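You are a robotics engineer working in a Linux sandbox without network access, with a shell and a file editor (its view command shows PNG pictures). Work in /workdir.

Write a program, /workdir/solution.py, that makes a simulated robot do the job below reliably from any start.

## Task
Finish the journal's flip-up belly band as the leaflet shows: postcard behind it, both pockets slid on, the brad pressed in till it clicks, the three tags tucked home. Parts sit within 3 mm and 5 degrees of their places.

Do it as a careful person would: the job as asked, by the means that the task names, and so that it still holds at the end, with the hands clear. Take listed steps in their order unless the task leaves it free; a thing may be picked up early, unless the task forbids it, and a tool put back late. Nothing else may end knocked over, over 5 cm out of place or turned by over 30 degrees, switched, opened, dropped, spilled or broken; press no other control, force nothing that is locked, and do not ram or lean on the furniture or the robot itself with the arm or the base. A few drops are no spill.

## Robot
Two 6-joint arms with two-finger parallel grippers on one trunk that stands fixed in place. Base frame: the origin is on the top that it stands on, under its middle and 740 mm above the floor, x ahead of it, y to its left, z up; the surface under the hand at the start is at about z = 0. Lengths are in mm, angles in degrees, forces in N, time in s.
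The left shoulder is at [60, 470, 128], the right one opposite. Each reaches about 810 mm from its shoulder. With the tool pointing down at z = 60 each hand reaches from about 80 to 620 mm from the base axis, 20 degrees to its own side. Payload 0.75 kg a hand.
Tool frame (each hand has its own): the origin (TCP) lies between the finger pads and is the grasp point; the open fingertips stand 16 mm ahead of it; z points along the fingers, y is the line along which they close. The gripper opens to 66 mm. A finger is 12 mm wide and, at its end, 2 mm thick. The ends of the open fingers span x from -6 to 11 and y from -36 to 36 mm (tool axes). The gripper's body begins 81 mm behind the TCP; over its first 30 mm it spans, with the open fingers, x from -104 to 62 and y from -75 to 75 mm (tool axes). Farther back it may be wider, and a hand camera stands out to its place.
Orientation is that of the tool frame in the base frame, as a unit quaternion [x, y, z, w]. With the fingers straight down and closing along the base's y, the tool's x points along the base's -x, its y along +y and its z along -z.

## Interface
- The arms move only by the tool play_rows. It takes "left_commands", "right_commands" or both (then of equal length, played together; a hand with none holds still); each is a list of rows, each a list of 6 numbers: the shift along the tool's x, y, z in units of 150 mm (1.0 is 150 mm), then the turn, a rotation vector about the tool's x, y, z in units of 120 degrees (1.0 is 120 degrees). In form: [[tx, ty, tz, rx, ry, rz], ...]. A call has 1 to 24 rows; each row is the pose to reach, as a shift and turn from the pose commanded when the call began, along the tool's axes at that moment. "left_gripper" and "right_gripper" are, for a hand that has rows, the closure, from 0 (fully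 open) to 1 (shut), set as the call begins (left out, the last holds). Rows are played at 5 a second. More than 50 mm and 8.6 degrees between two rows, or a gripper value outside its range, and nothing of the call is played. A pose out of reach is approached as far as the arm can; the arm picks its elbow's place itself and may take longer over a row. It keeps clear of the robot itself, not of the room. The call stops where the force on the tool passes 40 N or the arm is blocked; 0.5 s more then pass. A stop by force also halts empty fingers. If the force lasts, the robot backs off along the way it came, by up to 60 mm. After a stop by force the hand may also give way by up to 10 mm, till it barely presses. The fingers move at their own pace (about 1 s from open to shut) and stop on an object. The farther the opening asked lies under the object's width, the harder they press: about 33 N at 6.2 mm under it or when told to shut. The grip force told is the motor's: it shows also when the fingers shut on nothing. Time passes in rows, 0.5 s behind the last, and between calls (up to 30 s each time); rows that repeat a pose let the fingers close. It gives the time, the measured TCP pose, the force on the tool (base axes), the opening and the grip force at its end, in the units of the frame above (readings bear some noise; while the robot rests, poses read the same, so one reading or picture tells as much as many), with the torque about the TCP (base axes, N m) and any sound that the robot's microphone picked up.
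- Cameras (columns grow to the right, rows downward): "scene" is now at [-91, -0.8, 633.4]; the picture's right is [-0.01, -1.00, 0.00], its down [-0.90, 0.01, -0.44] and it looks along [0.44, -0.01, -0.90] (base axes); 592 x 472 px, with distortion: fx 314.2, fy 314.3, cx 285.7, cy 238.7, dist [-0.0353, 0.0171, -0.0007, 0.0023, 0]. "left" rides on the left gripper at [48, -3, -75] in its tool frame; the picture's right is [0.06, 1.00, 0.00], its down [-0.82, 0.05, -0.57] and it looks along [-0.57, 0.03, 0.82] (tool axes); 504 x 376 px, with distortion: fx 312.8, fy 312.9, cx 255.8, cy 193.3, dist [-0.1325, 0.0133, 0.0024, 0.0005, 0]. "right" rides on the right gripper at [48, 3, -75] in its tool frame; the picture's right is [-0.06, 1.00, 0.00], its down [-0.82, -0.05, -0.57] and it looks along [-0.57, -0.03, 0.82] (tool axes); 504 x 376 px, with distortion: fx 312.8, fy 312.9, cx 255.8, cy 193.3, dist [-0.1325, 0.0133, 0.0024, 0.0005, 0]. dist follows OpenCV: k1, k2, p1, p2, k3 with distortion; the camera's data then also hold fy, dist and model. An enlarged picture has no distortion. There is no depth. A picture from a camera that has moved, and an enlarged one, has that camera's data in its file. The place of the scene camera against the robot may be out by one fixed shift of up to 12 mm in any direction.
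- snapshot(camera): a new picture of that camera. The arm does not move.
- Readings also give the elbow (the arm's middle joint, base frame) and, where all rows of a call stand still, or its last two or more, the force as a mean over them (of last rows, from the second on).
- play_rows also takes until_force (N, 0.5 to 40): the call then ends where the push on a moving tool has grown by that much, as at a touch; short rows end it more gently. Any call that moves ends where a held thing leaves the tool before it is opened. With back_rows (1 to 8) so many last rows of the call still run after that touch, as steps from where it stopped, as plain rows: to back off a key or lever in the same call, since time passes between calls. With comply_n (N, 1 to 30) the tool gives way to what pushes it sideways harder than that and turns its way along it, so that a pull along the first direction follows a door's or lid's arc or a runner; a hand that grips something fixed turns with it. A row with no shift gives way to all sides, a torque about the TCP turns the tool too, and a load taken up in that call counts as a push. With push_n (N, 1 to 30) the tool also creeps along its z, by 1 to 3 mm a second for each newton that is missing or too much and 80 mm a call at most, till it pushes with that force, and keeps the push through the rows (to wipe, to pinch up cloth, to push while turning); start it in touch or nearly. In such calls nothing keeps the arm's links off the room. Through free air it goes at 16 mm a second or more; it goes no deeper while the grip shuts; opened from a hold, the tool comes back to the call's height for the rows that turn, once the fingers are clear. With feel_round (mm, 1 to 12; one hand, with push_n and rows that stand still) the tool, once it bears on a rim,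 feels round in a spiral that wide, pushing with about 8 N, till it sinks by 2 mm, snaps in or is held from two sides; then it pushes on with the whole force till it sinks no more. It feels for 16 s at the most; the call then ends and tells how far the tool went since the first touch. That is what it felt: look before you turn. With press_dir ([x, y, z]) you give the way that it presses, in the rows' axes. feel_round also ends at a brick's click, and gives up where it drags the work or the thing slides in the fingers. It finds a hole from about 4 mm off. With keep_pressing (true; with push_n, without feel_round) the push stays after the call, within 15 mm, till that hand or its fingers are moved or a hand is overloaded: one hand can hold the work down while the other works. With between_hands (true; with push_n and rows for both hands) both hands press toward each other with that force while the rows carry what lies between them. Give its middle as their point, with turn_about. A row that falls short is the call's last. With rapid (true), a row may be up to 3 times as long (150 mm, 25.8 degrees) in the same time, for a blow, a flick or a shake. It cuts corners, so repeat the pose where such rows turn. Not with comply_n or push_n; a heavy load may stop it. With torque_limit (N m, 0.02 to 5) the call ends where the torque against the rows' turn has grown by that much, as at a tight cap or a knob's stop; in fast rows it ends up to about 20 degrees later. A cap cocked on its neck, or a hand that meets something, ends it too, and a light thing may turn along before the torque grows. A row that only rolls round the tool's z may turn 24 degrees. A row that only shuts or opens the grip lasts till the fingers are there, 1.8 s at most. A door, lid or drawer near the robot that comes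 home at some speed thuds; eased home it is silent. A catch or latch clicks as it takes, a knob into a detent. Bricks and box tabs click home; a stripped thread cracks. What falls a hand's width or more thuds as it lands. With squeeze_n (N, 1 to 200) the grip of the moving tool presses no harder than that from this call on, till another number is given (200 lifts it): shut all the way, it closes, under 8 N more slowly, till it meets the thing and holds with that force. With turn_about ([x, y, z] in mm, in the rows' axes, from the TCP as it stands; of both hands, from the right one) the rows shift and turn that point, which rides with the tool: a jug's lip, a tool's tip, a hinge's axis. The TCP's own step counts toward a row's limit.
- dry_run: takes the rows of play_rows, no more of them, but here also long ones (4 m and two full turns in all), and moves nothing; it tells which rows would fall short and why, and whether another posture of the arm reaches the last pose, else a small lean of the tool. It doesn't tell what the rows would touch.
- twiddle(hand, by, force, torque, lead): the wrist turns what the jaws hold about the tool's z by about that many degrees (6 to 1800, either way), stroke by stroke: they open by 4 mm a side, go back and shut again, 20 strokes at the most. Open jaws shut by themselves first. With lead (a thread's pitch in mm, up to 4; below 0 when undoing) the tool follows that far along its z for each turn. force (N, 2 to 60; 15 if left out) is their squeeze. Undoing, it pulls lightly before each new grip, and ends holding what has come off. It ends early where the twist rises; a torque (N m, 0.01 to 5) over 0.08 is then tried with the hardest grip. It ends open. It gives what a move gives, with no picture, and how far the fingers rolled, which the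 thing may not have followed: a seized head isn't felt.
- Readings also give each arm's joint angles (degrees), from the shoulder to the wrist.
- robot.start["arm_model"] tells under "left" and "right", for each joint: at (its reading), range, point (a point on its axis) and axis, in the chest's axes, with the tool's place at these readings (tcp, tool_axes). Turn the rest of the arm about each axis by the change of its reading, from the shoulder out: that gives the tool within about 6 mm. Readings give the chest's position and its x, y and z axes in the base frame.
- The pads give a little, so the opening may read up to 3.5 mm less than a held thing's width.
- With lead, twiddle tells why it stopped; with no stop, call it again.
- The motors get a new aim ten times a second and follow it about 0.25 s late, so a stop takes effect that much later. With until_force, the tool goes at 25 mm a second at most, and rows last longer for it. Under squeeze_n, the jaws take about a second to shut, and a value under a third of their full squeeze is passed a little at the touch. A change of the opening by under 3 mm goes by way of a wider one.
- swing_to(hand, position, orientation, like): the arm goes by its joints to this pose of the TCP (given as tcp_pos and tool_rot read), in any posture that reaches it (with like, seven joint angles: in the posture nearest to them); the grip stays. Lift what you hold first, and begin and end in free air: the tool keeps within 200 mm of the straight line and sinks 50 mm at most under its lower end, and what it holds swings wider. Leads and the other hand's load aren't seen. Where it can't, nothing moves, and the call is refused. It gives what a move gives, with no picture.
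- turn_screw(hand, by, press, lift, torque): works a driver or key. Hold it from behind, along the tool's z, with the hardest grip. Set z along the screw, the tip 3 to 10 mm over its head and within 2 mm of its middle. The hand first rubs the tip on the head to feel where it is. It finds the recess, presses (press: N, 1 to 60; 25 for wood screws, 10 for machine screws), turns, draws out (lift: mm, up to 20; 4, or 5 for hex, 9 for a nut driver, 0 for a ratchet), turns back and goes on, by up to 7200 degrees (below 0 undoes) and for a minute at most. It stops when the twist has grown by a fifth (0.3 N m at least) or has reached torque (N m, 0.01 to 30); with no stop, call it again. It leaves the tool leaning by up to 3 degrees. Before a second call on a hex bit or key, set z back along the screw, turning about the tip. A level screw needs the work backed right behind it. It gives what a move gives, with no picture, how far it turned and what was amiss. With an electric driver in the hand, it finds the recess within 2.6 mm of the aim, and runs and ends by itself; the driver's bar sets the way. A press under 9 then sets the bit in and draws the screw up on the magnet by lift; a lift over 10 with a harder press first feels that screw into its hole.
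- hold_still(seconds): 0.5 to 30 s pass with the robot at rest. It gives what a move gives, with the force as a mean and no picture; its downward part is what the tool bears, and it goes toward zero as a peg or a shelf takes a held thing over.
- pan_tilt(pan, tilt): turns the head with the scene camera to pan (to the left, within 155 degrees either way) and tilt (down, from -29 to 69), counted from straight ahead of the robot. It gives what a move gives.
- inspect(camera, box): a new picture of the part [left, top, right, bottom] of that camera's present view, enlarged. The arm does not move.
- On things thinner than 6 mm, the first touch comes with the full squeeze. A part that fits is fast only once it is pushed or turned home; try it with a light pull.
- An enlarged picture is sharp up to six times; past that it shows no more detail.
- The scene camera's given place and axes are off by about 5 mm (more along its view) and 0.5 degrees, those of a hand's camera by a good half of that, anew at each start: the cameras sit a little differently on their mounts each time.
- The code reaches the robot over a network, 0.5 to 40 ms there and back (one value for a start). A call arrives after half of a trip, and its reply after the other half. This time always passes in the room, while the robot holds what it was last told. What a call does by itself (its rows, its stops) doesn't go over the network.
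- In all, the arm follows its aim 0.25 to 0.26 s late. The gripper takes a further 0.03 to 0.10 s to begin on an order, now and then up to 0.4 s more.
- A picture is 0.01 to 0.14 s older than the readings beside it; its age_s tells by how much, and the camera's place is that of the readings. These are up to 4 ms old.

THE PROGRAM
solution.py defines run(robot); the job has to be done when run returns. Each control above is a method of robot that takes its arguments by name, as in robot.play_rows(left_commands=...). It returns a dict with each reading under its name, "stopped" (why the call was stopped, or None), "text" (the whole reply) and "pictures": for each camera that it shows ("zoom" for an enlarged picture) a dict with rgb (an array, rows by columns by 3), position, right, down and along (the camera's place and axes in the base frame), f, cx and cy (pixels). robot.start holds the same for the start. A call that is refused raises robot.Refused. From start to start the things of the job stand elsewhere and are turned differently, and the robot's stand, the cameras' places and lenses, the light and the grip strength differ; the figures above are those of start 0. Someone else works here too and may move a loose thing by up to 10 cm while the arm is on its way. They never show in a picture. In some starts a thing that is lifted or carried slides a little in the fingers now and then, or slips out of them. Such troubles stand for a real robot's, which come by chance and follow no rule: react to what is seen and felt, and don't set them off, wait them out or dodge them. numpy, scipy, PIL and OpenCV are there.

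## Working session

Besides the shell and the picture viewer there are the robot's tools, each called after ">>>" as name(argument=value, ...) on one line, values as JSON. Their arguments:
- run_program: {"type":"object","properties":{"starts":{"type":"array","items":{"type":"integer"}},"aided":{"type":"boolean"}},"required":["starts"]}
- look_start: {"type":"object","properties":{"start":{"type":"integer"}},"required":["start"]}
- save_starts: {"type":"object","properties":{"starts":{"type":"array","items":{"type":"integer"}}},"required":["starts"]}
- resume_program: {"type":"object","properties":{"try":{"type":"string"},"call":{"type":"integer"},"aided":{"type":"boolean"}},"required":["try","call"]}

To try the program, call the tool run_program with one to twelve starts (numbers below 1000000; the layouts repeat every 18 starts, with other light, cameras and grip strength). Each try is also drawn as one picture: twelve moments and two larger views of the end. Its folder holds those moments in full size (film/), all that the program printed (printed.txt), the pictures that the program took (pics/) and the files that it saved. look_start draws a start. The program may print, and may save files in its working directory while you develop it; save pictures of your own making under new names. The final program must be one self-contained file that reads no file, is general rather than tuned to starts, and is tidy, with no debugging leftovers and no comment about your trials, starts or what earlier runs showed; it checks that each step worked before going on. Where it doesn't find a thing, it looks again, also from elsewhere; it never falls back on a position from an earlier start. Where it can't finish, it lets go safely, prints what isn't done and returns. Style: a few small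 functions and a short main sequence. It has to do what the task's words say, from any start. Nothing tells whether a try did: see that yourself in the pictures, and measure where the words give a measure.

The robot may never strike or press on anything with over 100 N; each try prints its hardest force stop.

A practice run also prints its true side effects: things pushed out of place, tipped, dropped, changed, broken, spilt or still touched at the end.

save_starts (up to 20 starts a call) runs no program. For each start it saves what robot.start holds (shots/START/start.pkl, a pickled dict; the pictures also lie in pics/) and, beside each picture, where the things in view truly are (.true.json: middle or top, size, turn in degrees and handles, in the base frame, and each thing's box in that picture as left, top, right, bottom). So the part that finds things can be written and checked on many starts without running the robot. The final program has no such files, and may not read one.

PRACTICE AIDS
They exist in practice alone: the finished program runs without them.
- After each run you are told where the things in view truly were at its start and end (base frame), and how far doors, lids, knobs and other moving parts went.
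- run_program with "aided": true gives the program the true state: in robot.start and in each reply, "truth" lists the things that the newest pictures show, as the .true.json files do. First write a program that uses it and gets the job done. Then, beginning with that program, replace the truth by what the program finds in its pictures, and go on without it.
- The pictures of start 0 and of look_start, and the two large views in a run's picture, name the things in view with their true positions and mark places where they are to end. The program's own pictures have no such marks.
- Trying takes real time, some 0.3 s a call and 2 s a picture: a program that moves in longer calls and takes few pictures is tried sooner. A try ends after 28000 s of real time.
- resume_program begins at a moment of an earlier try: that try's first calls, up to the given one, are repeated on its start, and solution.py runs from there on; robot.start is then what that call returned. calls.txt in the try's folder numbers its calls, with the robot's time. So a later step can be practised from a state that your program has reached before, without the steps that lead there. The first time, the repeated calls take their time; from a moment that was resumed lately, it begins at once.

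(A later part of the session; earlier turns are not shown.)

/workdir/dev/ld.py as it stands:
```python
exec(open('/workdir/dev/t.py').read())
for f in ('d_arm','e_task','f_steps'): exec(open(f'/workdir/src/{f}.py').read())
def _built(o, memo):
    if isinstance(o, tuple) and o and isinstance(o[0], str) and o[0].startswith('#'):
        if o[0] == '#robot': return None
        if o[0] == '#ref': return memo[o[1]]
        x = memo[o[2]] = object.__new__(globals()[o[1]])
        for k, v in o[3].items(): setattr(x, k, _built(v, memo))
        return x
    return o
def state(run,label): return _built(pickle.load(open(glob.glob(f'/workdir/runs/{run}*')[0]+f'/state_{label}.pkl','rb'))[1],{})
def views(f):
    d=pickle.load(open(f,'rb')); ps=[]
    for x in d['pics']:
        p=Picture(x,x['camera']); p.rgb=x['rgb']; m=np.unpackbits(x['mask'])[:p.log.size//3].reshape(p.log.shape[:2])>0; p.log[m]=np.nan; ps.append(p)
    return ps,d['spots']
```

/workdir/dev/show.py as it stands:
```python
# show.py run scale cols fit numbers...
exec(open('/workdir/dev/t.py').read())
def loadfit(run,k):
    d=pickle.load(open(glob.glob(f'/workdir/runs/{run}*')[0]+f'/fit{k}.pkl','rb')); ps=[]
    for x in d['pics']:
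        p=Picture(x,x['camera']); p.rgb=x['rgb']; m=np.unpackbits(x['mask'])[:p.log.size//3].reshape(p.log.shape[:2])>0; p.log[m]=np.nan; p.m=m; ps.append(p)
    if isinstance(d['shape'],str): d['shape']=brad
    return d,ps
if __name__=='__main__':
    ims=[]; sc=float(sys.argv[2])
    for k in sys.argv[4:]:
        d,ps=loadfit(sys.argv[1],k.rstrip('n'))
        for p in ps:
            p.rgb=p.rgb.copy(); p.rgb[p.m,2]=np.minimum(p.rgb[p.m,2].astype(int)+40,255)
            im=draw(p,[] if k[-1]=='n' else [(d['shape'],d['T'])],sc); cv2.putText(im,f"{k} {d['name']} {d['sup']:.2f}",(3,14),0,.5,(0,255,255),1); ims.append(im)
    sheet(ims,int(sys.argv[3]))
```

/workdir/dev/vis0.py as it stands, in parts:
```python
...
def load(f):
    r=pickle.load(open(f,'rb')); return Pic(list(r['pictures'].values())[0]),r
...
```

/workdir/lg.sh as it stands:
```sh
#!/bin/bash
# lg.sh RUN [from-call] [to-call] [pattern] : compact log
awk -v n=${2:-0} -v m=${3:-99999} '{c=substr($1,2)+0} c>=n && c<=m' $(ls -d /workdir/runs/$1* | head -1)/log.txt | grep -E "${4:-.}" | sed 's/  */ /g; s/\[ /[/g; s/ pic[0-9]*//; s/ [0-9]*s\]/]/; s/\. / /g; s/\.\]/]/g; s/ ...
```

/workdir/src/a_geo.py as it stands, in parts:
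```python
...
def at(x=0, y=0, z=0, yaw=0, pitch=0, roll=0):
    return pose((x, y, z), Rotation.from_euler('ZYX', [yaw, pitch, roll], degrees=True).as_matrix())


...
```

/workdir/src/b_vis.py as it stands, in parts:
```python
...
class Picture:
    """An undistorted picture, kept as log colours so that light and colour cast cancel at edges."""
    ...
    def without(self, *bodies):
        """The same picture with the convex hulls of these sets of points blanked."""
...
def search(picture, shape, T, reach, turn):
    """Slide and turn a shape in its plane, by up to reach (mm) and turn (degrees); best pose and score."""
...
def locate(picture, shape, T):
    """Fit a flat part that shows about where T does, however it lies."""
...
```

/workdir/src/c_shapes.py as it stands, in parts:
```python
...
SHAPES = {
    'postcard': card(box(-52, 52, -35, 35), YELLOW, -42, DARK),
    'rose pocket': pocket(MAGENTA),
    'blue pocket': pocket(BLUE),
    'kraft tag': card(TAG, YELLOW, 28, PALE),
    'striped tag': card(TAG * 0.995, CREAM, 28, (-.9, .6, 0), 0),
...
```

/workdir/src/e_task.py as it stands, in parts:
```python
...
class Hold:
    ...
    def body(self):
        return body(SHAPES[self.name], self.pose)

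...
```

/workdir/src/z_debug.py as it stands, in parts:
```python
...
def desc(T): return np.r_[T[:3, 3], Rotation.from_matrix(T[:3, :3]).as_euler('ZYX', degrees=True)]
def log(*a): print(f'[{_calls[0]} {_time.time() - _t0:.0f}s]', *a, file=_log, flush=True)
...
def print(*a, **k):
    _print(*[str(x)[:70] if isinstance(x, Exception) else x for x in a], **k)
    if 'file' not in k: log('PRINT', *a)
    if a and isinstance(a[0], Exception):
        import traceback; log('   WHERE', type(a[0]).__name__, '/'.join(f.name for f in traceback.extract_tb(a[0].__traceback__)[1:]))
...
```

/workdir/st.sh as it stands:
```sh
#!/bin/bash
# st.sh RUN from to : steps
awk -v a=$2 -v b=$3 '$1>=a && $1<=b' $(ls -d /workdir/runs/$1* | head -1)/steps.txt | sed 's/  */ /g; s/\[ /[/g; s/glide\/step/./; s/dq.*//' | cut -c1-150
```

```bash
cd /workdir/dev; cat > zb.py <<'EOF'
import re,glob,numpy as np
R={}
for d in sorted(glob.glob('/workdir/runs/05[023]*')):
    tr={}; last={}
    for l in open(d+'/log.txt'):
        m=re.search(r'true (\w+) button tag \[(.*?)\] (\S+) (\S+) \[(.*?)\]',l)
        if m: tr[m[1]]=(np.array(m[2].split(','),float),float(m[4]),np.array(m[5].split(','),float))
        m=re.search(r'(check|observe) (\w+) (tag|pocket) sup (\S+) at \[(.*?)\]',l)
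        if m: last[m[3]]=np.array(m[5].split(),float)
        m=re.search(r'rel (\w+) tag \[(.*?)\] start_tag',l)
        if m and m[1] in tr:
            r=np.array(m[2].split(),float); c,t,ft=tr[m[1]]; z=(c[2]+ft.mean())/2-(27.3 if m[1]=='dotted' else 35.4)
            st='high' if r[2]>10 else 'low' if r[0]>44 else 'in'
            R.setdefault((m[1],st),[]).append([r[2]-z, last['tag'][2]-(z+(22 if m[1]=='dotted' else 30.1)), last['pocket'][2]-(16.2 if m[1]=='dotted' else 24.3), last['pocket'][4], z, t])
np.set_printoptions(precision=2,suppress=True,linewidth=150)
print('rel err, tag z err, pocket z err, pocket pitch, true z, true tilt')
for k,v in sorted(R.items()): print(k,len(v),np.mean(v,0),np.std(v,0))
EOF
python zb.py; python show.py 053_start131 1.5 2 218 219 222 223 2>&1 | tail -2
```

```text
rel err, tag z err, pocket z err, pocket pitch, true z, true tilt
('dotted', 'high') 33 [ 1.95  0.49 -0.57  0.78 15.08  1.21] [0.99 0.34 0.76 0.45 1.35 0.59]
('dotted', 'in') 32 [ 0.97 -0.02 -0.37  0.71  0.    1.38] [1.09 0.62 1.11 0.43 0.42 1.02]
('dotted', 'low') 33 [ 1.43  0.26 -0.36  0.73  4.08  1.12] [0.98 0.43 0.94 0.43 1.13 0.33]
('kraft', 'high') 31 [ 0.08  0.27  0.19  0.15 16.83  1.48] [0.54 0.86 1.1  0.49 1.57 0.62]
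('kraft', 'in') 31 [-0.24 -0.14  0.16  0.05  0.44  1.1 ] [0.59 0.83 0.86 0.36 0.59 0.53]
('kraft', 'low') 31 [0.18 0.3  0.19 0.06 5.72 1.81] [0.47 0.86 0.86 0.37 0.89 0.47]
('striped', 'high') 30 [-0.55 -0.51 -0.04 -0.16 16.33  1.97] [0.6  0.81 0.36 0.18 1.47 0.71]
('striped', 'in') 30 [-0.42  0.55 -0.07 -0.15  0.48  1.3 ] [0.76 2.58 0.38 0.18 0.58 0.74]
('striped', 'low') 30 [-0.21 -0.04 -0.03 -0.17  6.43  2.07] [0.5  0.63 0.35 0.18 0.95 1.03]
```

View /workdir/pics/a.png

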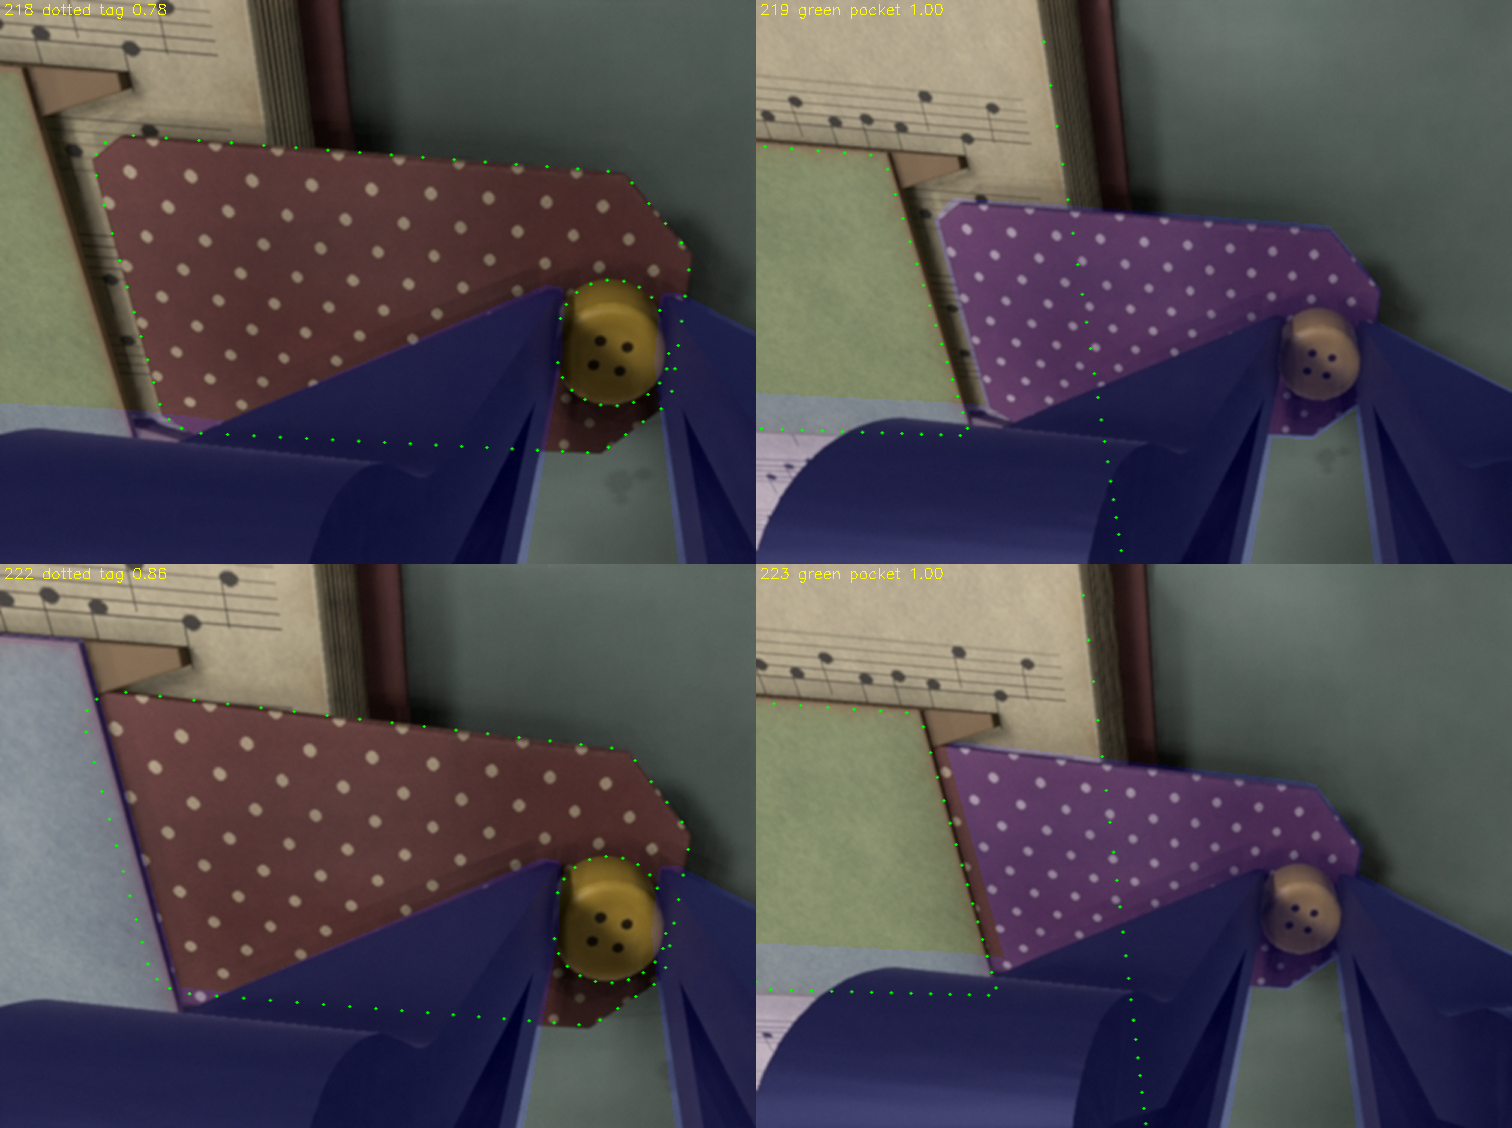

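```bash
cd /workdir; ./lg.sh 053_start139 0 30 'look_for'; python dev/show.py 053_start139 1.3 2 0 51 2>&1 | tail -1; ls runs/053_start139/pics | head -30
```

```text
[8] fit0 look_for journal sup 0.93 at [224.7 99 7 -83 0.3 0.3] d [-4.5 -3.6 7 0.3 -0.2 1 ]
[10] fit1 look_for dotted tag sup 0.93 at [224.6 -231.5 14.6 84.7 0.3 0.3] d [0.2 -0.1 -0.3 -0.2 0.1 -0.1]
[12] fit2 look_for postcard sup 0.92 at [171.9 -151.8 13.5 -95.2 -0.1 0 ] d [0.3 -0.2 -0.8 -0.2 -0.1 -0.1]
[14] fit3 look_for blue pocket sup 0.84 at [254.9 -128.7 16.4 -95.2 -0.5 -0.6] d [-0.5 0.2 0.8 -0.1 0.3 -0.1]
[16] fit4 look_for rose pocket sup 0.50 at [227.7 -238.4 15.4 -4.1 -3.6 1.7] d [-0.9 0.3 0.6 1.4 -3.5 1.1]
[16] fit5 look_for rose pocket sup 0.55 at [225.5 -241 8.4 -8.2 8.5 -4.6] d [-0 0.1 0.1 0.1 0.1 -0 ]
[18] fit6 look_for rose pocket sup 0.48 at [227.6 -238.4 15.6 -4 -3.6 2 ] d [0.9 0.2 0.8 1.3 -3.7 1.4]
[18] fit7 look_for rose pocket sup 0.56 at [225.7 -241.2 8 -8.3 8.4 -4.7] d [0 -0 -0.1 -0 0.1 -0.1]
[20] fit8 look_for board sup 1.00 at [248.7 -187.9 -0.1 85.1 -0.3 -0.3] d [3.2 -4.2 -0.1 0.3 -0.4 1.1]
[22] fit9 look_for striped tag sup 0.86 at [282.1 -236.3 14.3 -94.9 0.1 0.4] d [0.3 -0.2 -0.5 -0 -0.2 0 ]
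[24] fit10 look_for kraft tag sup 0.81 at [340.2 -241.4 14.5 -95 0.1 1.5] d [0.5 -0.2 -0.7 0.1 -0.6 0.1]
000_left.json
000_left.png
000_right.json
000_right.png
000_scene.json
000_scene.png
008_scene.json
008_scene.png
009_zoom.json
009_zoom.png
010_zoom.json
010_zoom.png
011_zoom.json
011_zoom.png
012_zoom.json
012_zoom.png
013_zoom.json
013_zoom.png
014_zoom.json
014_zoom.png
015_zoom.json
015_zoom.png
016_zoom.json
016_zoom.png
017_zoom.json
017_zoom.png
018_zoom.json
018_zoom.png
019_zoom.json
019_zoom.png
```

View /workdir/pics/a.png

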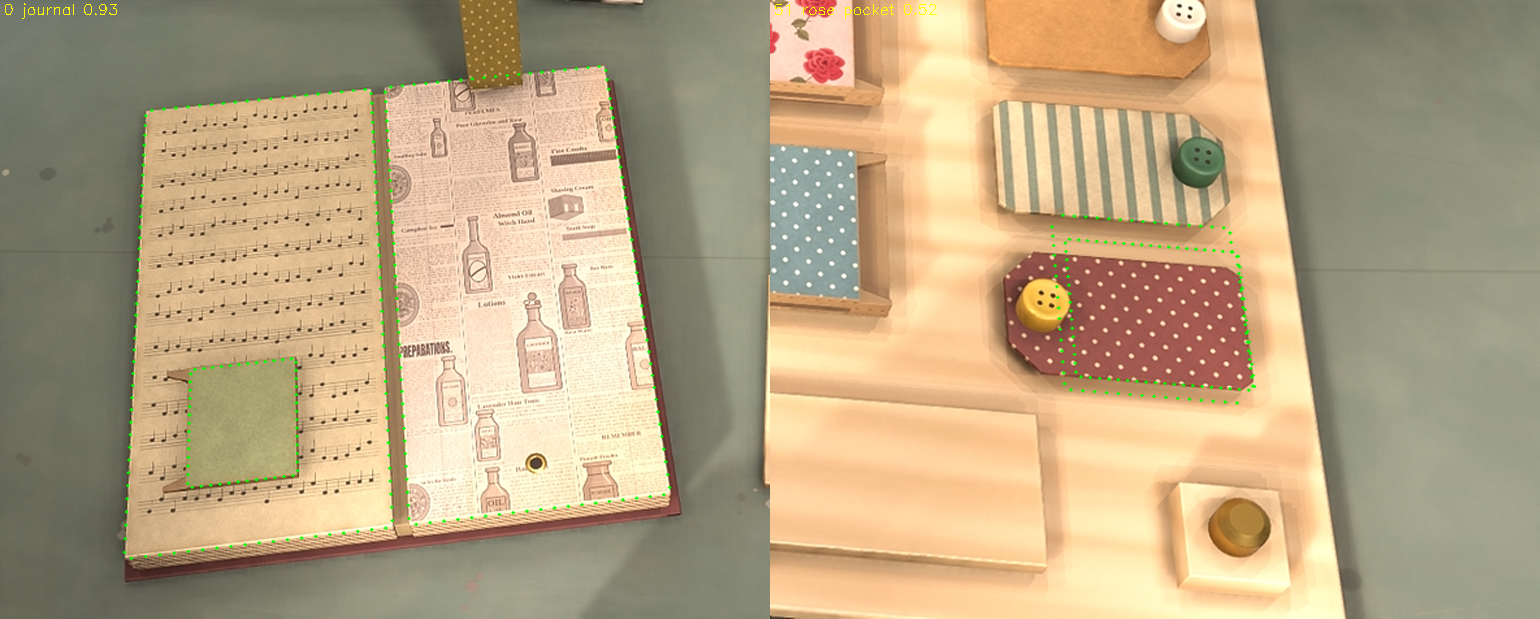

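```bash
cd /workdir/dev; cat > rs.py <<'EOF'
from ld import *
import json
d='/workdir/runs/053_start139/pics/'; desk=state('053_start139','get_ready')
for n in ('015','017','149'):
    if not glob.glob(d+n+'_zoom.json'): continue
    j=json.load(open(d+n+'_zoom.json')); j['rgb']=cv2.imread(d+n+'_zoom.png')[...,::-1]; p=Picture(j,desk.outlook); p.rgb=j['rgb']; sh=SHAPES['rose pocket']
    q=p
    for i in range(4):
        t=time.time(); T,s=search(q,sh,at(270,-200,15) if n!='017' else at(270,-20,15),170 if n!='017' else 380,180); F,sup=locate(p,sh,T); print(n,desc(T).round(),round(s,2),round(sup,2),round(time.time()-t,1))
        q=q.without(body(sh,T)*0.8+0.2*T[:3,3])
    if n=='015': cv2.imwrite('/workdir/pics/a.png',cv2.resize(j['rgb'][...,::-1],None,fx=1.8,fy=1.8))
EOF
python rs.py
```

```text
015 [ 228. -238.   15.   -8.    0.    0.] 0.39 0.54 2.5
015 [ 334. -136.   15.  -96.    0.    0.] 0.35 0.68 2.3
015 [ 332. -232.   15.  -96.    0.    0.] 0.24 0.34 2.4
015 [ 246. -125.   15.  176.    0.    0.] 0.21 0.38 2.4
017 [ 228. -240.   15.   -8.    0.    0.] 0.38 0.59 3.4
017 [ 334. -133.   15.  -92.    0.    0.] 0.29 0.69 3.5
017 [139.  -4.  15.  96.   0.   0.] 0.27 0.58 3.5
017 [226.   6.  15.  96.   0.   0.] 0.24 0.64 3.5
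```

View /workdir/pics/a.png

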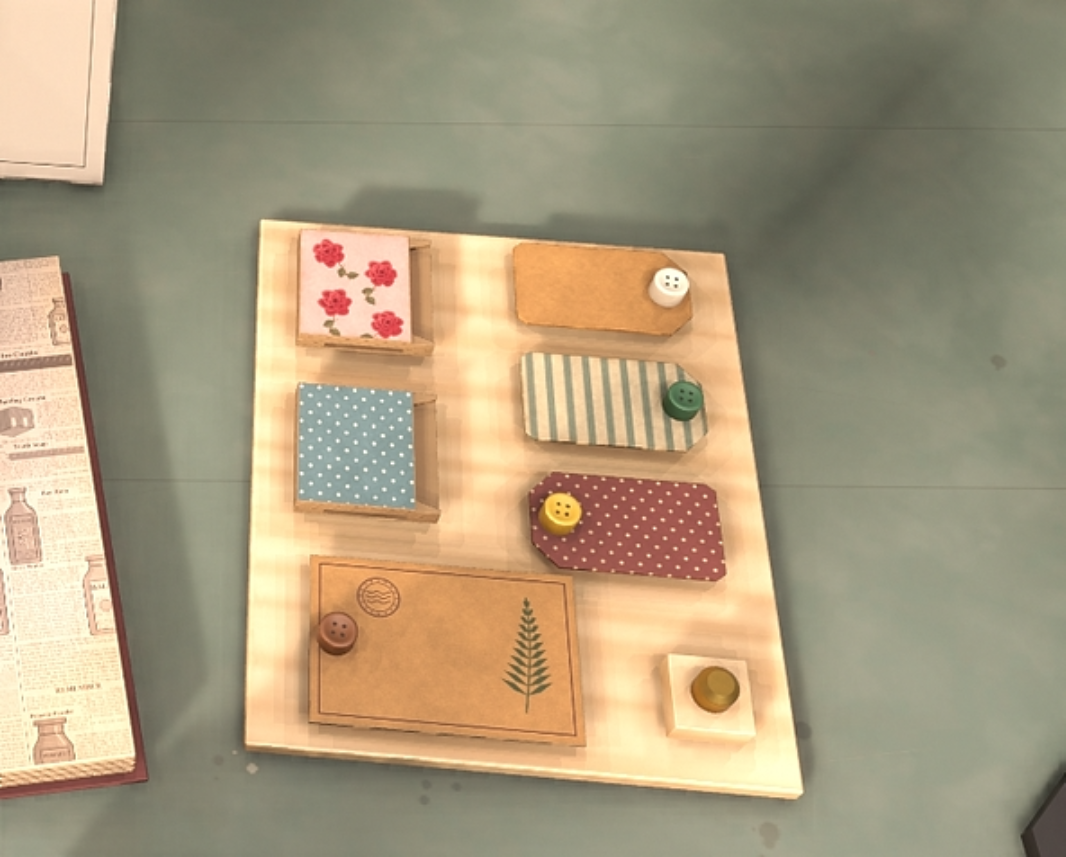

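```bash
cd /workdir; ./lg.sh 053_start124 365 430 'rel|true br|PRINT|NOTE|observe brad'; ./st.sh 053_start124 396 426 | cut -c1-120; ./lg.sh 053_start124 585 950 'true (kraft|striped|blue|rose|dotted|eph)|PRINT|GAUGE|MIS|LOOK|NOTST|look_for (str|kraft|dotted)'
```

```text
[369] fit138 observe brad sup 0.94 at [179.6 -187 21.8 -43.9 -88.5 -178.4] d [-1.7 1.5 -1 0 -0.1 0 ]
[371] fit139 observe brad sup 0.94 at [179.1 -186.4 21.8 -43.6 -88.4 -178.7] d [-0.6 0.5 -0 0 0 0.1]
[385] true brass brad [175.0, -179.0, 47.0] -140.0 92 [37.0, 57.0]
[391] true brass brad [152.0, 32.0, 56.0] 106.0 1 [45.0, 67.0]
[392] rel brad [-1.5 -1.4 15.7 45.3 -0.2 0.3] feel_for_hole
[394] true brass brad [154.0, 31.0, 55.0] 106.0 1 [44.0, 66.0]
[395] rel brad [-1.3 0.2 13.9 45.1 -0.3 0.3] feel_for_hole
[412] true brass brad [154.0, 31.0, 39.0] 105.0 0 [28.0, 49.0]
[413] fit158 observe brad sup 0.58 at [155.6 27 33.1 -60.8 0.1 0 ] d [1 -1 -0.1 0.1 0 0 ]
[413] fit159 observe brad sup 0.62 at [155.6 27.1 32.9 -60.8 0.3 0 ] d [1 -0.9 -0.3 0.3 0.2 0 ]
[413] fit160 observe brad sup 0.67 at [155.5 27.1 32.7 -60.8 0.5 -0 ] d [-0 0.1 -0.1 0.1 0.1 0 ]
[413] fit161 observe brad sup 0.62 at [155.6 27.1 32.9 -60.8 0.9 -0.1] d [1 -0.9 -0.3 0.7 0.6 0 ]
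[413] fit162 observe brad sup 0.62 at [155.5 27.1 32.8 -60.8 1.1 -0.2] d [-0.1 0 -0.1 0.1 0.1 0 ]
[425] PRINT the right hand has met something
[429] true brass brad [157.0, 64.0, 33.0] -129.0 180 [22.0, 43.0]
396 r . at [156.7 26. 56.1 -60.5 43.4 0.5] w 14.3 g 31 F [0.2 2.2 2. ] err [1.3 0.9 1.3] 
397 r . at [156. 25.5 55.2 -60.1 43.5 0.6] w 14.3 g 31 F [0.8 2.2 1.1] err [0.6 0.4 0.5] 
398 r . at [155.7 25.4 55.1 -60.7 43.6 0.2] w 14.3 g 30 F [-0.3 2.1 0.8] err [0.3 0.3 0.3] 
399 r . at [155.6 24.2 50.2 -60.6 43.3 -0.1] w 14.3 g 31 F [-0.5 0.4 1.3] err [0.2 -0.9 -1.5] 
400 r . at [155.2 23.6 49. -60.6 43.3 -0. ] w 14.3 g 31 F [0.6 1.1 2.3] err [-0.2 -1.5 -0.7] 
401 r . at [156.6 24.6 46.3 -60.9 43.3 0.1] w 14.3 g 31 F [0.2 -0.2 1.2] err [1.2 -0.5 -1.4] 
402 r . at [156.2 25. 46.3 -60.7 43.5 0.2] w 14.3 g 32 F [1.7 1.4 2.4] err [0.9 -0.1 0.6] 
403 r . at [155.2 23.6 43.2 -60.4 43.5 0.3] w 14.3 g 31 F [0.2 0.1 2. ] err [-0.2 -1.5 -0.5] 
404 r . at [155.4 23.3 40.7 -61.2 43.3 -0.3] w 14.3 g 31 F [-1.8 -2.3 0.1] err [0. -1.8 -1. ] 
405 r . at [155.5 23.8 40.6 -60.7 43.5 0.1] w 14.3 g 31 F [-0.6 -2.6 3.2] err [0.1 -1.2 0.9] 
406 r . at [155.6 24.8 40.5 -60.6 43.6 0.3] w 14.3 g 31 F [-1.9 -3.6 4.6] err [0.2 -0.3 2.8] 
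407 r . at [156.4 26.6 40.3 -61.1 44.1 0.3] w 14.3 g 31 F [-0.7 -0.8 7.6] err [1. 1.5 4.6] 
408 r . at [156.4 26.6 40.3 -60.8 44.1 0.5] w 14.3 g 31 F [-0.2 -1.1 10. ] err [1. 1.5 6.6] 
409 r release/grip at [156.5 26.3 40.1 -60.8 43.9 0.5] w 28.3 g 0 F [0.5 -1.9 -0.2]
410 r release/move at [156.6 25.3 63. -60.9 43.6 0.4] w 28.3 g 0 F [-0.4 -0.3 -2.7]
411 r release/grip at [157.3 25.5 64.5 -60.8 43.5 0.6] w 66.0 g 0 F [-0.7 -0.8 -2.7]
414 r press_on_head/grip at [157.5 25.9 65.4 -60.7 43.5 0.7] w 0.1 g 23 F [-0.4 0.4 -1.7]
415 r . at [157.7 27. 61.7 -60.5 43.7 0.9] w 0.1 g 23 F [0.8 0.1 2.2] err [1.3 -0.1 0.6] 
416 r . at [155.6 28. 55.7 -60.7 43.4 0.7] w 0.1 g 22 F [0.1 0.3 1.5] err [0.3 -0.2 -1. ] 
417 r . at [153.7 28.7 53.9 -61. 43.4 0.3] w 0.1 g 22 F [-0.9 -2.5 4.2] err [-0.6 -0.7 1.6] 
418 r . at [151.2 31.6 53.4 -60.7 43.9 0.7] w 0.1 g 22 F [-2. -0.4 7.2] err [-2. 1.1 5.4] 
419 r . at [152.1 32.5 53.3 -60.9 44. 0.8] w 0.1 g 22 F [-1. -0.4 8.1] err [-1.1 2. 5.4] 
420 r . at [152.4 32.7 53.3 -60.8 44.1 1.1] w 0.1 g 22 F [-1.1 1.5 8.6] err [-0.8 2.2 5.3] 
421 r . at [152.3 32.6 53.3 -60.4 44. 1.3] w 0.1 g 22 F [-0.7 0.6 9. ] err [-0.9 2.1 5.3] 
422 r . at [153.1 32.3 53.3 -60.6 44.1 1.1] w 0.1 g 23 F [-1.4 1.1 10.1] err [-0.1 1.8 5.3] 
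423 r . at [153.2 32.4 53.1 -60.6 44.1 1. ] w 0.1 g 22 F [-2.9 1.4 12.3] err [0. 1.9 5.2] 
424 r . at [153.2 32.3 53. -61.1 44.1 0.6] w 0.1 g 22 F [-1.1 1. 10.3] err [0. 1.8 5.1] 
425 r . at [152.7 33.6 52.4 -60.6 44.5 1. ] w 0.1 g 22 F [-2.1 2.9 14.3] err [-0.5 3. 9.4] 
[589] fit199 look_for kraft tag sup 0.79 at [360.9 -256.5 15.9 -87.1 -0.5 0.5] d [-0.3 0.2 0.4 -0.1 -0 -0.1]
[592] GAUGE rose pocket [-0.6 -0.3 0 0.1 0 0 ]
[619] true kraft [356.0, -254.0, 42.0] -87.0 0 [37.0, 48.0]
[622] true kraft [271.0, -72.0, 49.0] -106.0 2 [43.0, 56.0]
[623] true kraft [271.0, -71.0, 49.0] -106.0 2 [43.0, 56.0]
[633] true kraft [271.0, -68.0, 40.0] -106.0 2 [33.0, 46.0]
[634] true kraft [271.0, -68.0, 40.0] -106.0 2 [33.0, 47.0]
[643] true rose pocket [289.0, -3.0, 29.0] -106.0 2 [23.0, 35.0]
[643] true kraft [276.0, -53.0, 35.0] -106.0 1 [29.0, 41.0]
[644] true rose pocket [289.0, -3.0, 29.0] -106.0 2 [24.0, 35.0]
[646] true kraft [276.0, -53.0, 35.0] -106.0 1 [30.0, 41.0]
[648] true rose pocket [289.0, -3.0, 29.0] -106.0 1 [24.0, 35.0]
[648] true kraft [278.0, -44.0, 35.0] -106.0 1 [28.0, 41.0]
[651] true rose pocket [289.0, -3.0, 29.0] -106.0 2 [23.0, 35.0]
[651] true kraft [281.0, -34.0, 34.0] -106.0 2 [28.0, 41.0]
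[654] true kraft [282.0, -27.0, 35.0] -105.0 2 [28.0, 41.0]
[662] true rose pocket [289.0, -3.0, 29.0] -106.0 2 [24.0, 35.0]
[662] true kraft [284.0, -22.0, 35.0] -105.0 2 [28.0, 42.0]
[669] true rose pocket [288.0, -4.0, 29.0] -104.0 1 [24.0, 35.0]
[669] true kraft [283.0, -21.0, 36.0] -105.0 2 [29.0, 42.0]
[677] true rose pocket [290.0, -4.0, 30.0] -105.0 2 [24.0, 36.0]
[677] true kraft [286.0, -21.0, 37.0] -104.0 2 [30.0, 43.0]
[684] true rose pocket [289.0, -4.0, 30.0] -106.0 1 [24.0, 36.0]
[684] true kraft [285.0, -21.0, 37.0] -105.0 1 [30.0, 43.0]
[696] true rose pocket [288.0, -4.0, 29.0] -106.0 0 [24.0, 34.0]
[696] true kraft [284.0, -19.0, 35.0] -105.0 0 [30.0, 40.0]
[698] GAUGE rose pocket [0.1 -1.6 0 0.1 0 0 ]
[703] LOOK kraft tag [1.4 0.3 -0.4 0.5 -1.8 0.2]
[703] MIS kraft tag 2.0
[724] true kraft [284.0, -20.0, 36.0] -105.0 0 [30.0, 42.0]
[725] true kraft [284.0, -20.0, 36.0] -105.0 0 [31.0, 42.0]
[731] true rose pocket [290.0, -4.0, 30.0] -106.0 2 [24.0, 36.0]
[731] true kraft [287.0, -20.0, 37.0] -105.0 2 [30.0, 43.0]
[738] true rose pocket [289.0, -4.0, 30.0] -107.0 0 [25.0, 35.0]
[738] true kraft [285.0, -19.0, 38.0] -105.0 0 [32.0, 43.0]
[751] true rose pocket [288.0, -4.0, 29.0] -107.0 0 [24.0, 34.0]
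[751] true kraft [284.0, -19.0, 35.0] -106.0 0 [30.0, 40.0]
[753] GAUGE rose pocket [0.4 -1.3 0 -1 0 0 ]
[758] LOOK kraft tag [0.8 0.4 -0.6 0.4 -1.7 0.3]
[758] MIS kraft tag 1.6
[763] fit261 look_for striped tag sup 0.89 at [303.6 -259.9 14.5 -86.6 0.1 0.1] d [0.2 -0.1 -0.3 -0 -0 0 ]
[766] GAUGE blue pocket [-0.4 -0.2 0 -0 0 0 ]
[777] PRINT the right hand has met something
[784] fit269 look_for striped tag sup 0.91 at [303.7 -260.1 14.5 -86.6 0.1 -0.2] d [0.2 -0.1 -0.3 0 -0 0 ]
[794] PRINT the right hand has met something
[802] fit274 look_for striped tag sup 0.88 at [303.5 -260 14.6 -86.6 0.1 -0.1] d [0.1 -0 -0.2 0 -0 0 ]
[812] PRINT the right hand has met something
[819] fit281 look_for striped tag sup 0.85 at [303.7 -260.1 14.4 -86.6 0 0.2] d [0.3 -0.2 -0.4 -0.1 -0.1 -0 ]
[829] PRINT the right hand has met something
[837] fit286 look_for striped tag sup 0.87 at [303.6 -260.1 14.4 -86.6 0.1 0.1] d [0.2 -0.2 -0.4 -0 -0.1 0 ]
[864] true striped [298.0, -256.0, 43.0] -87.0 0 [37.0, 48.0]
[867] true striped [179.0, -189.0, 30.0] -87.0 1 [24.0, 35.0]
[880] true striped [179.0, -185.0, 20.0] -87.0 0 [15.0, 26.0]
[882] GAUGE blue pocket [-0.3 -0.2 0 -0 0 0 ]
[909] true striped [177.0, -189.0, 43.0] -87.0 0 [37.0, 48.0]
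[912] true striped [183.0, -47.0, 49.0] -101.0 3 [42.0, 57.0]
[923] true striped [185.0, -42.0, 40.0] -106.0 3 [33.0, 48.0]
[932] true striped [189.0, -28.0, 36.0] -106.0 2 [30.0, 42.0]
[937] true blue pocket [202.0, 21.0, 30.0] -106.0 0 [25.0, 35.0]
[937] true kraft [284.0, -19.0, 35.0] -106.0 0 [30.0, 41.0]
[937] true striped [192.0, -18.0, 36.0] -104.0 3 [29.0, 43.0]
[938] true kraft [284.0, -19.0, 35.0] -106.0 0 [30.0, 40.0]
[940] true blue pocket [202.0, 21.0, 30.0] -106.0 1 [24.0, 36.0]
[940] true kraft [284.0, -19.0, 35.0] -106.0 0 [30.0, 41.0]
[940] true striped [193.0, -11.0, 35.0] -104.0 4 [27.0, 43.0]
[943] true blue pocket [202.0, 21.0, 30.0] -106.0 2 [24.0, 36.0]
[943] true striped [195.0, -3.0, 35.0] -105.0 5 [27.0, 43.0]
[946] PRINT the right hand has met something
[947] true blue pocket [202.0, 21.0, 30.0] -106.0 3 [23.0, 36.0]
[947] true kraft [284.0, -19.0, 35.0] -106.0 0 [30.0, 40.0]
[947] true striped [196.0, -2.0, 35.0] -105.0 5 [26.0, 43.0]
```

```bash
cd /workdir; ./lg.sh 053_start124 385 413 'fit' | cut -c1-125; ./st.sh 053_start124 769 780 | cut -c1-120;  ./st.sh 053_start124 787 795 | cut -c1-120; ./lg.sh 053_start124 766 795 'fit'; ./lg.sh 053_start124 905 950 'rel|check'; ./st.sh 053_start124 926 947 | cut -c1-120
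```

```text
[385] fit140 check brad sup 0.67 at [175.6 -183.9 44.4 -52.8 -88.5 -169.6] d [-2.2 2.6 -1 -0 -0 -0 ]
[391] fit141 check brad sup 0.69 at [153.7 28 50.6 -60.5 -0.2 0.3] d [-0.4 0.8 -2.1 0 0 0 ]
[392] fit142 observe journal sup 0.75 at [261.5 58.3 2.6 -105.8 0 0 ] d [1.3 -1.5 2.6 0 -0 -0.2]
[392] fit143 observe journal sup 0.76 at [261.5 58.2 2.7 -105.8 0 0 ] d [1.3 -1.6 2.8 0 -0 -0.2]
[392] fit144 observe journal sup 0.76 at [261.5 58.1 2.8 -105.8 0 0 ] d [-0 -0.1 0 0 -0 -0 ]
[392] fit145 observe journal sup 0.76 at [261.5 58.2 2.7 -105.8 0 0 ] d [1.3 -1.7 2.7 0 -0 -0.2]
[392] fit146 observe journal sup 0.76 at [261.5 58.2 2.7 -105.8 0 0 ] d [0 0 0 0 -0 0]
[394] fit147 check brad sup 0.82 at [154.9 27.1 48.9 -60.6 -0.3 0.3] d [-0.2 0.2 -0.8 0 0 0 ]
[395] fit148 observe journal sup 0.78 at [261.2 58.1 2.7 -105.8 0 0 ] d [-0.3 -0.2 0.2 0 -0 0 ]
[395] fit149 observe journal sup 0.78 at [261.2 58.2 2.7 -105.7 0 0 ] d [-0.3 -0.1 0.1 -0 -0 0.1]
[395] fit150 observe journal sup 0.78 at [261.2 58.2 2.8 -105.8 0 0 ] d [-0 -0.1 0.1 0 -0 -0 ]
[395] fit151 observe journal sup 0.63 at [261.1 59.8 1.2 -105.7 0.4 0.1] d [-0.4 1.5 -1.4 0.3 -0.2 0.1]
[395] fit152 observe journal sup 0.64 at [261 59.9 1 -105.7 0.5 0.1] d [-0 0.1 -0.2 0.1 -0 -0 ]
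[412] fit153 observe journal sup 0.71 at [261.4 60.3 1 -105.7 0 0 ] d [0.2 2.2 -1.7 0 -0 0.1]
[412] fit154 observe journal sup 0.72 at [261.3 60.3 1 -105.7 0.1 0.1] d [0.2 2.1 -1.7 0.1 -0.1 0.1]
[412] fit155 observe journal sup 0.73 at [261.3 60.3 1.1 -105.7 0.2 0.1] d [-0 -0 0 0 -0 -0]
[412] fit156 observe journal sup 0.75 at [261.3 60.2 1.1 -105.8 0.3 0.2] d [0.1 2 -1.6 0.3 -0.2 0 ]
[412] fit157 observe journal sup 0.73 at [261.3 60.2 1.2 -105.8 0.4 0.2] d [-0 -0 0 0 -0 -0]
[413] fit158 observe brad sup 0.58 at [155.6 27 33.1 -60.8 0.1 0 ] d [1 -1 -0.1 0.1 0 0 ]
[413] fit159 observe brad sup 0.62 at [155.6 27.1 32.9 -60.8 0.3 0 ] d [1 -0.9 -0.3 0.3 0.2 0 ]
[413] fit160 observe brad sup 0.67 at [155.5 27.1 32.7 -60.8 0.5 -0 ] d [-0 0.1 -0.1 0.1 0.1 0 ]
[413] fit161 observe brad sup 0.62 at [155.6 27.1 32.9 -60.8 0.9 -0.1] d [1 -0.9 -0.3 0.7 0.6 0 ]
[413] fit162 observe brad sup 0.62 at [155.5 27.1 32.8 -60.8 1.1 -0.2] d [-0.1 0 -0.1 0.1 0.1 0 ]
770 r hop/move at [302.4 -293.1 72.7 3.3 0.3 -0.2] w 65.6 g 0 F [1.4 0.7 -0.5]
771 r hop/move at [304.2 -291.9 67.6 3.4 0.4 -0.2] w 65.6 g 0 F [-0.5 0.4 1.7]
773 r take/move at [300.6 -293.8 36.9 3.4 0. -0.7] w 65.6 g 0 F [1.2 0.6 2.4]
775 r take/grip at [300. -294.1 35.2 3.2 -0. -0.9] w 27.7 g 0 F [0.3 -0.4 1.3]
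776 r . at [300.6 -293.6 32.5 3.3 0.2 -0.7] w 27.7 g 0 F [0.1 -0.1 2.2] err [-1.7 -2. -0.7] 
777 r . at [300.2 -293.8 27.8 3.4 0.7 -1. ] w 27.7 g 0 F [-2.2 -1.6 1.1] err [-4.4 -4.7 -3.5] 
778 r clear_hands/grip at [300.7 -292.6 27.9 3. 0.6 -0.7] w 65.9 g 0 F [-2.3 -1.1 0.8]
779 r park/move at [296.1 -296.5 71.5 3. 1.2 -0.6] w 65.9 g 0 F [-1.7 0.2 -3.3]
780 r park/move at [187.6 -432.8 246.3 29.8 0.6 0.7] w 65.9 g 0 F [0.2 0.5 -2. ]
788 r hop/move at [301.2 -293.2 71.1 -177. -1. -0. ] w 65.9 g 0 F [-2.1 -3. -1.2]
789 r hop/move at [303.6 -290.9 68.1 -176.7 -0.8 -0.2] w 65.9 g 0 F [-0.8 -0.5 1.4]
791 r take/move at [301.5 -292.1 35.9 -177.1 -0.6 0.4] w 65.9 g 0 F [0.7 0.9 2.7]
793 r take/grip at [301. -292.7 34.3 -177.1 -0.8 0.6] w 27.7 g 0 F [0.4 -0.8 2.7]
794 r . at [299.4 -293.9 29.6 -177.1 -0.7 0.5] w 27.7 g 0 F [0.6 -0.6 2.4] err [-3.6 -3.3 -3. ] 
795 r clear_hands/grip at [299.2 -294.2 29.3 -177.1 -0.7 0.5] w 66.1 g 0 F [0.6 0.1 1.4]
[766] fit263 gauge blue pocket sup 0.72 at [205.4 13.4 24.7 -105.6 0 0 ] d [0 0.1 0 -0 -0 -0.1]
[768] fit264 observe journal sup 0.87 at [259.4 60 0.4 -105.7 0 -0 ] d [-0.7 0 0.4 0 0 -0 ]
[769] fit265 observe blue pocket sup 0.73 at [205.8 13.6 24.4 -105.8 0 0.1] d [1.2 0.1 -0.7 -0 -0.1 -0.1]
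[772] fit266 observe striped tag sup 0.77 at [303.2 -261.1 15.6 -86.9 -0.5 0.9] d [-0.5 -1.2 1 -0.5 -0.8 -0.2]
[774] fit267 observe striped tag sup 0.71 at [303.2 -261.3 15.6 -86.9 -0.4 0.2] d [-0 -0.2 0.1 0.1 0.7 -0.1]
[782] fit268 look_for journal sup 0.96 at [260.1 60 0 -105.6 0 0 ] d [-0.4 -0.1 0 -0 -0 0 ]
[784] fit269 look_for striped tag sup 0.91 at [303.7 -260.1 14.5 -86.6 0.1 -0.2] d [0.2 -0.1 -0.3 0 -0 0 ]
[786] fit270 look_for board sup 1.00 at [266.1 -217.8 -2.3 93.3 -0.2 -0.1] d [-0 0 -2.3 0.2 -0 0 ]
[790] fit271 observe striped tag sup 0.74 at [303.7 -261 14.8 -86.8 -0.3 0.2] d [-0 -0.9 0.4 -0.4 -0.4 -0.2]
[792] fit272 observe striped tag sup 0.71 at [303.6 -260.8 15.3 -86.6 -0.4 0.8] d [-0.1 0.2 0.4 -0.1 -0.6 0.2]
[909] fit298 check striped tag sup 0.64 at [180.3 -196.5 37.3 -86.9 0.1 0.1] d [0.4 -0.4 1.2 0.8 -0.9 0.1]
[912] fit299 check striped tag sup 0.67 at [186.8 -53.4 43.7 -101.1 -1.5 1.5] d [-1.6 0.7 -0.7 0 -1.3 5.3]
[913] rel striped tag [56 -0.1 13.6 4.8 -1.5 1.4] start_tag
[923] fit301 check striped tag sup 0.64 at [188.1 -49.5 34.6 -106.1 -2.1 0.5] d [-0.1 -0 0.2 -0.5 -0.3 0 ]
[924] rel striped tag [51.5 0.1 4.5 -0.1 -2.1 0.4] start_tag
[932] fit303 check striped tag sup 0.59 at [191.9 -35.5 30 -106.1 -2.3 -1.3] d [-0.3 -0.5 -0.1 -0.6 1.6 -0.1]
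[932] fit304 check striped tag sup 0.69 at [192.2 -36 27.8 -106.8 -6.1 -1.4] d [-0.1 -1.1 -2.3 -4.3 2.8 -0.9]
[932] fit305 check striped tag sup 0.69 at [192.3 -36.1 27.6 -106.5 -5.6 -0.4] d [0.2 -0 -0.2 0.2 -1.1 0.4]
[933] rel striped tag [37.8 0.5 -2.5 -0.6 -5.7 -0.6] start_tag
[934] fit307 check striped tag sup 0.69 at [192.2 -36 27.9 -106.8 -6.2 -0.2] d [-0.1 0 0.3 -0.6 -0.1 -0.3]
[935] rel striped tag [37.7 0.4 -2.2 -0.9 -6.2 -0.4] slide_home
[937] fit309 check striped tag sup 0.72 at [195.1 -25.8 28.2 -105.6 -1.4 0.6] d [-0.2 -0.1 -0.2 -0.9 -0 0 ]
[938] rel striped tag [27.4 0.5 -2.4 0.2 -1.8 0.3] slide_home
[940] fit311 check striped tag sup 0.71 at [196.8 -18.2 26.7 -105.5 -1.3 0.3] d [0.2 -0.2 -0.8 -0.7 0.1 0.1]
[941] rel striped tag [19.1 0.6 -4.2 0.3 -2.2 0.1] slide_home
[943] fit313 check striped tag sup 0.76 at [199.1 -10.4 26.9 -105.1 0.8 1.7] d [0 0.1 0.1 0.2 -1.5 0.7]
[944] rel striped tag [10.6 0.6 -4.7 0.7 -0.7 1.3] slide_home
[947] fit315 check striped tag sup 0.86 at [199.4 -9.2 26.8 -105.4 0.5 2.8] d [0.1 0 0.1 -0.5 -1.7 -0 ]
926 r . at [180.5 -73.3 39.5 -21.5 2.5 -2.4] w 13.9 g 14 F [-0.3 -1.5 0.6] err [0.1 -0.4 -0.2] 
927 r . at [180.8 -72.3 36.3 -21.1 2.5 -2.3] w 13.9 g 14 F [1.3 0.8 3.2] err [0.3 0. 0. ] 
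928 r . at [180.9 -70.1 35.9 -21.4 2.7 -2.6] w 13.9 g 14 F [-1.1 -3.3 -0.2] err [-0.7 -1.6 -0.3] 
929 r . at [181.2 -69. 36. -21.5 2.6 -2.5] w 13.9 g 14 F [-0.3 -3.9 -0.2] err [-0.6 -1.7 -0. ] 
930 r . at [182.4 -64.9 35.9 -21.5 2.6 -2.2] w 13.9 g 15 F [-2.2 -5.4 0.3] err [-0.2 -0.3 -0.3] 
931 r . at [183.6 -61.2 36.2 -21.5 2.6 -2.1] w 13.9 g 14 F [-1.3 -4.8 -0.1] err [-0.1 -0.4 -0. ] 
936 r slide_home/move at [187. -51.8 34. -19.9 2.5 3.6] w 13.9 g 14 F [2.2 5.1 -1.3]
939 r slide_home/move at [188.6 -44. 33.1 -19.9 2.9 4.3] w 13.9 g 14 F [-1.7 -4.4 -0.5]
942 r slide_home/move at [190.6 -36.4 32.5 -20.1 3. 5.8] w 13.9 g 15 F [-0.4 -3. 0.4]
945 r . at [190.5 -37.4 32.4 -20.5 3.5 5.5] w 13.9 g 15 F [-1.5 -4. 0.9] err [-0.7 -4.4 -1.8] 
946 r . at [190.7 -35.2 32.3 -20.5 3.7 5.5] w 13.9 g 14 F [-1.4 -5.1 -0.4] err [-1.2 -5.6 -3.6] 
```

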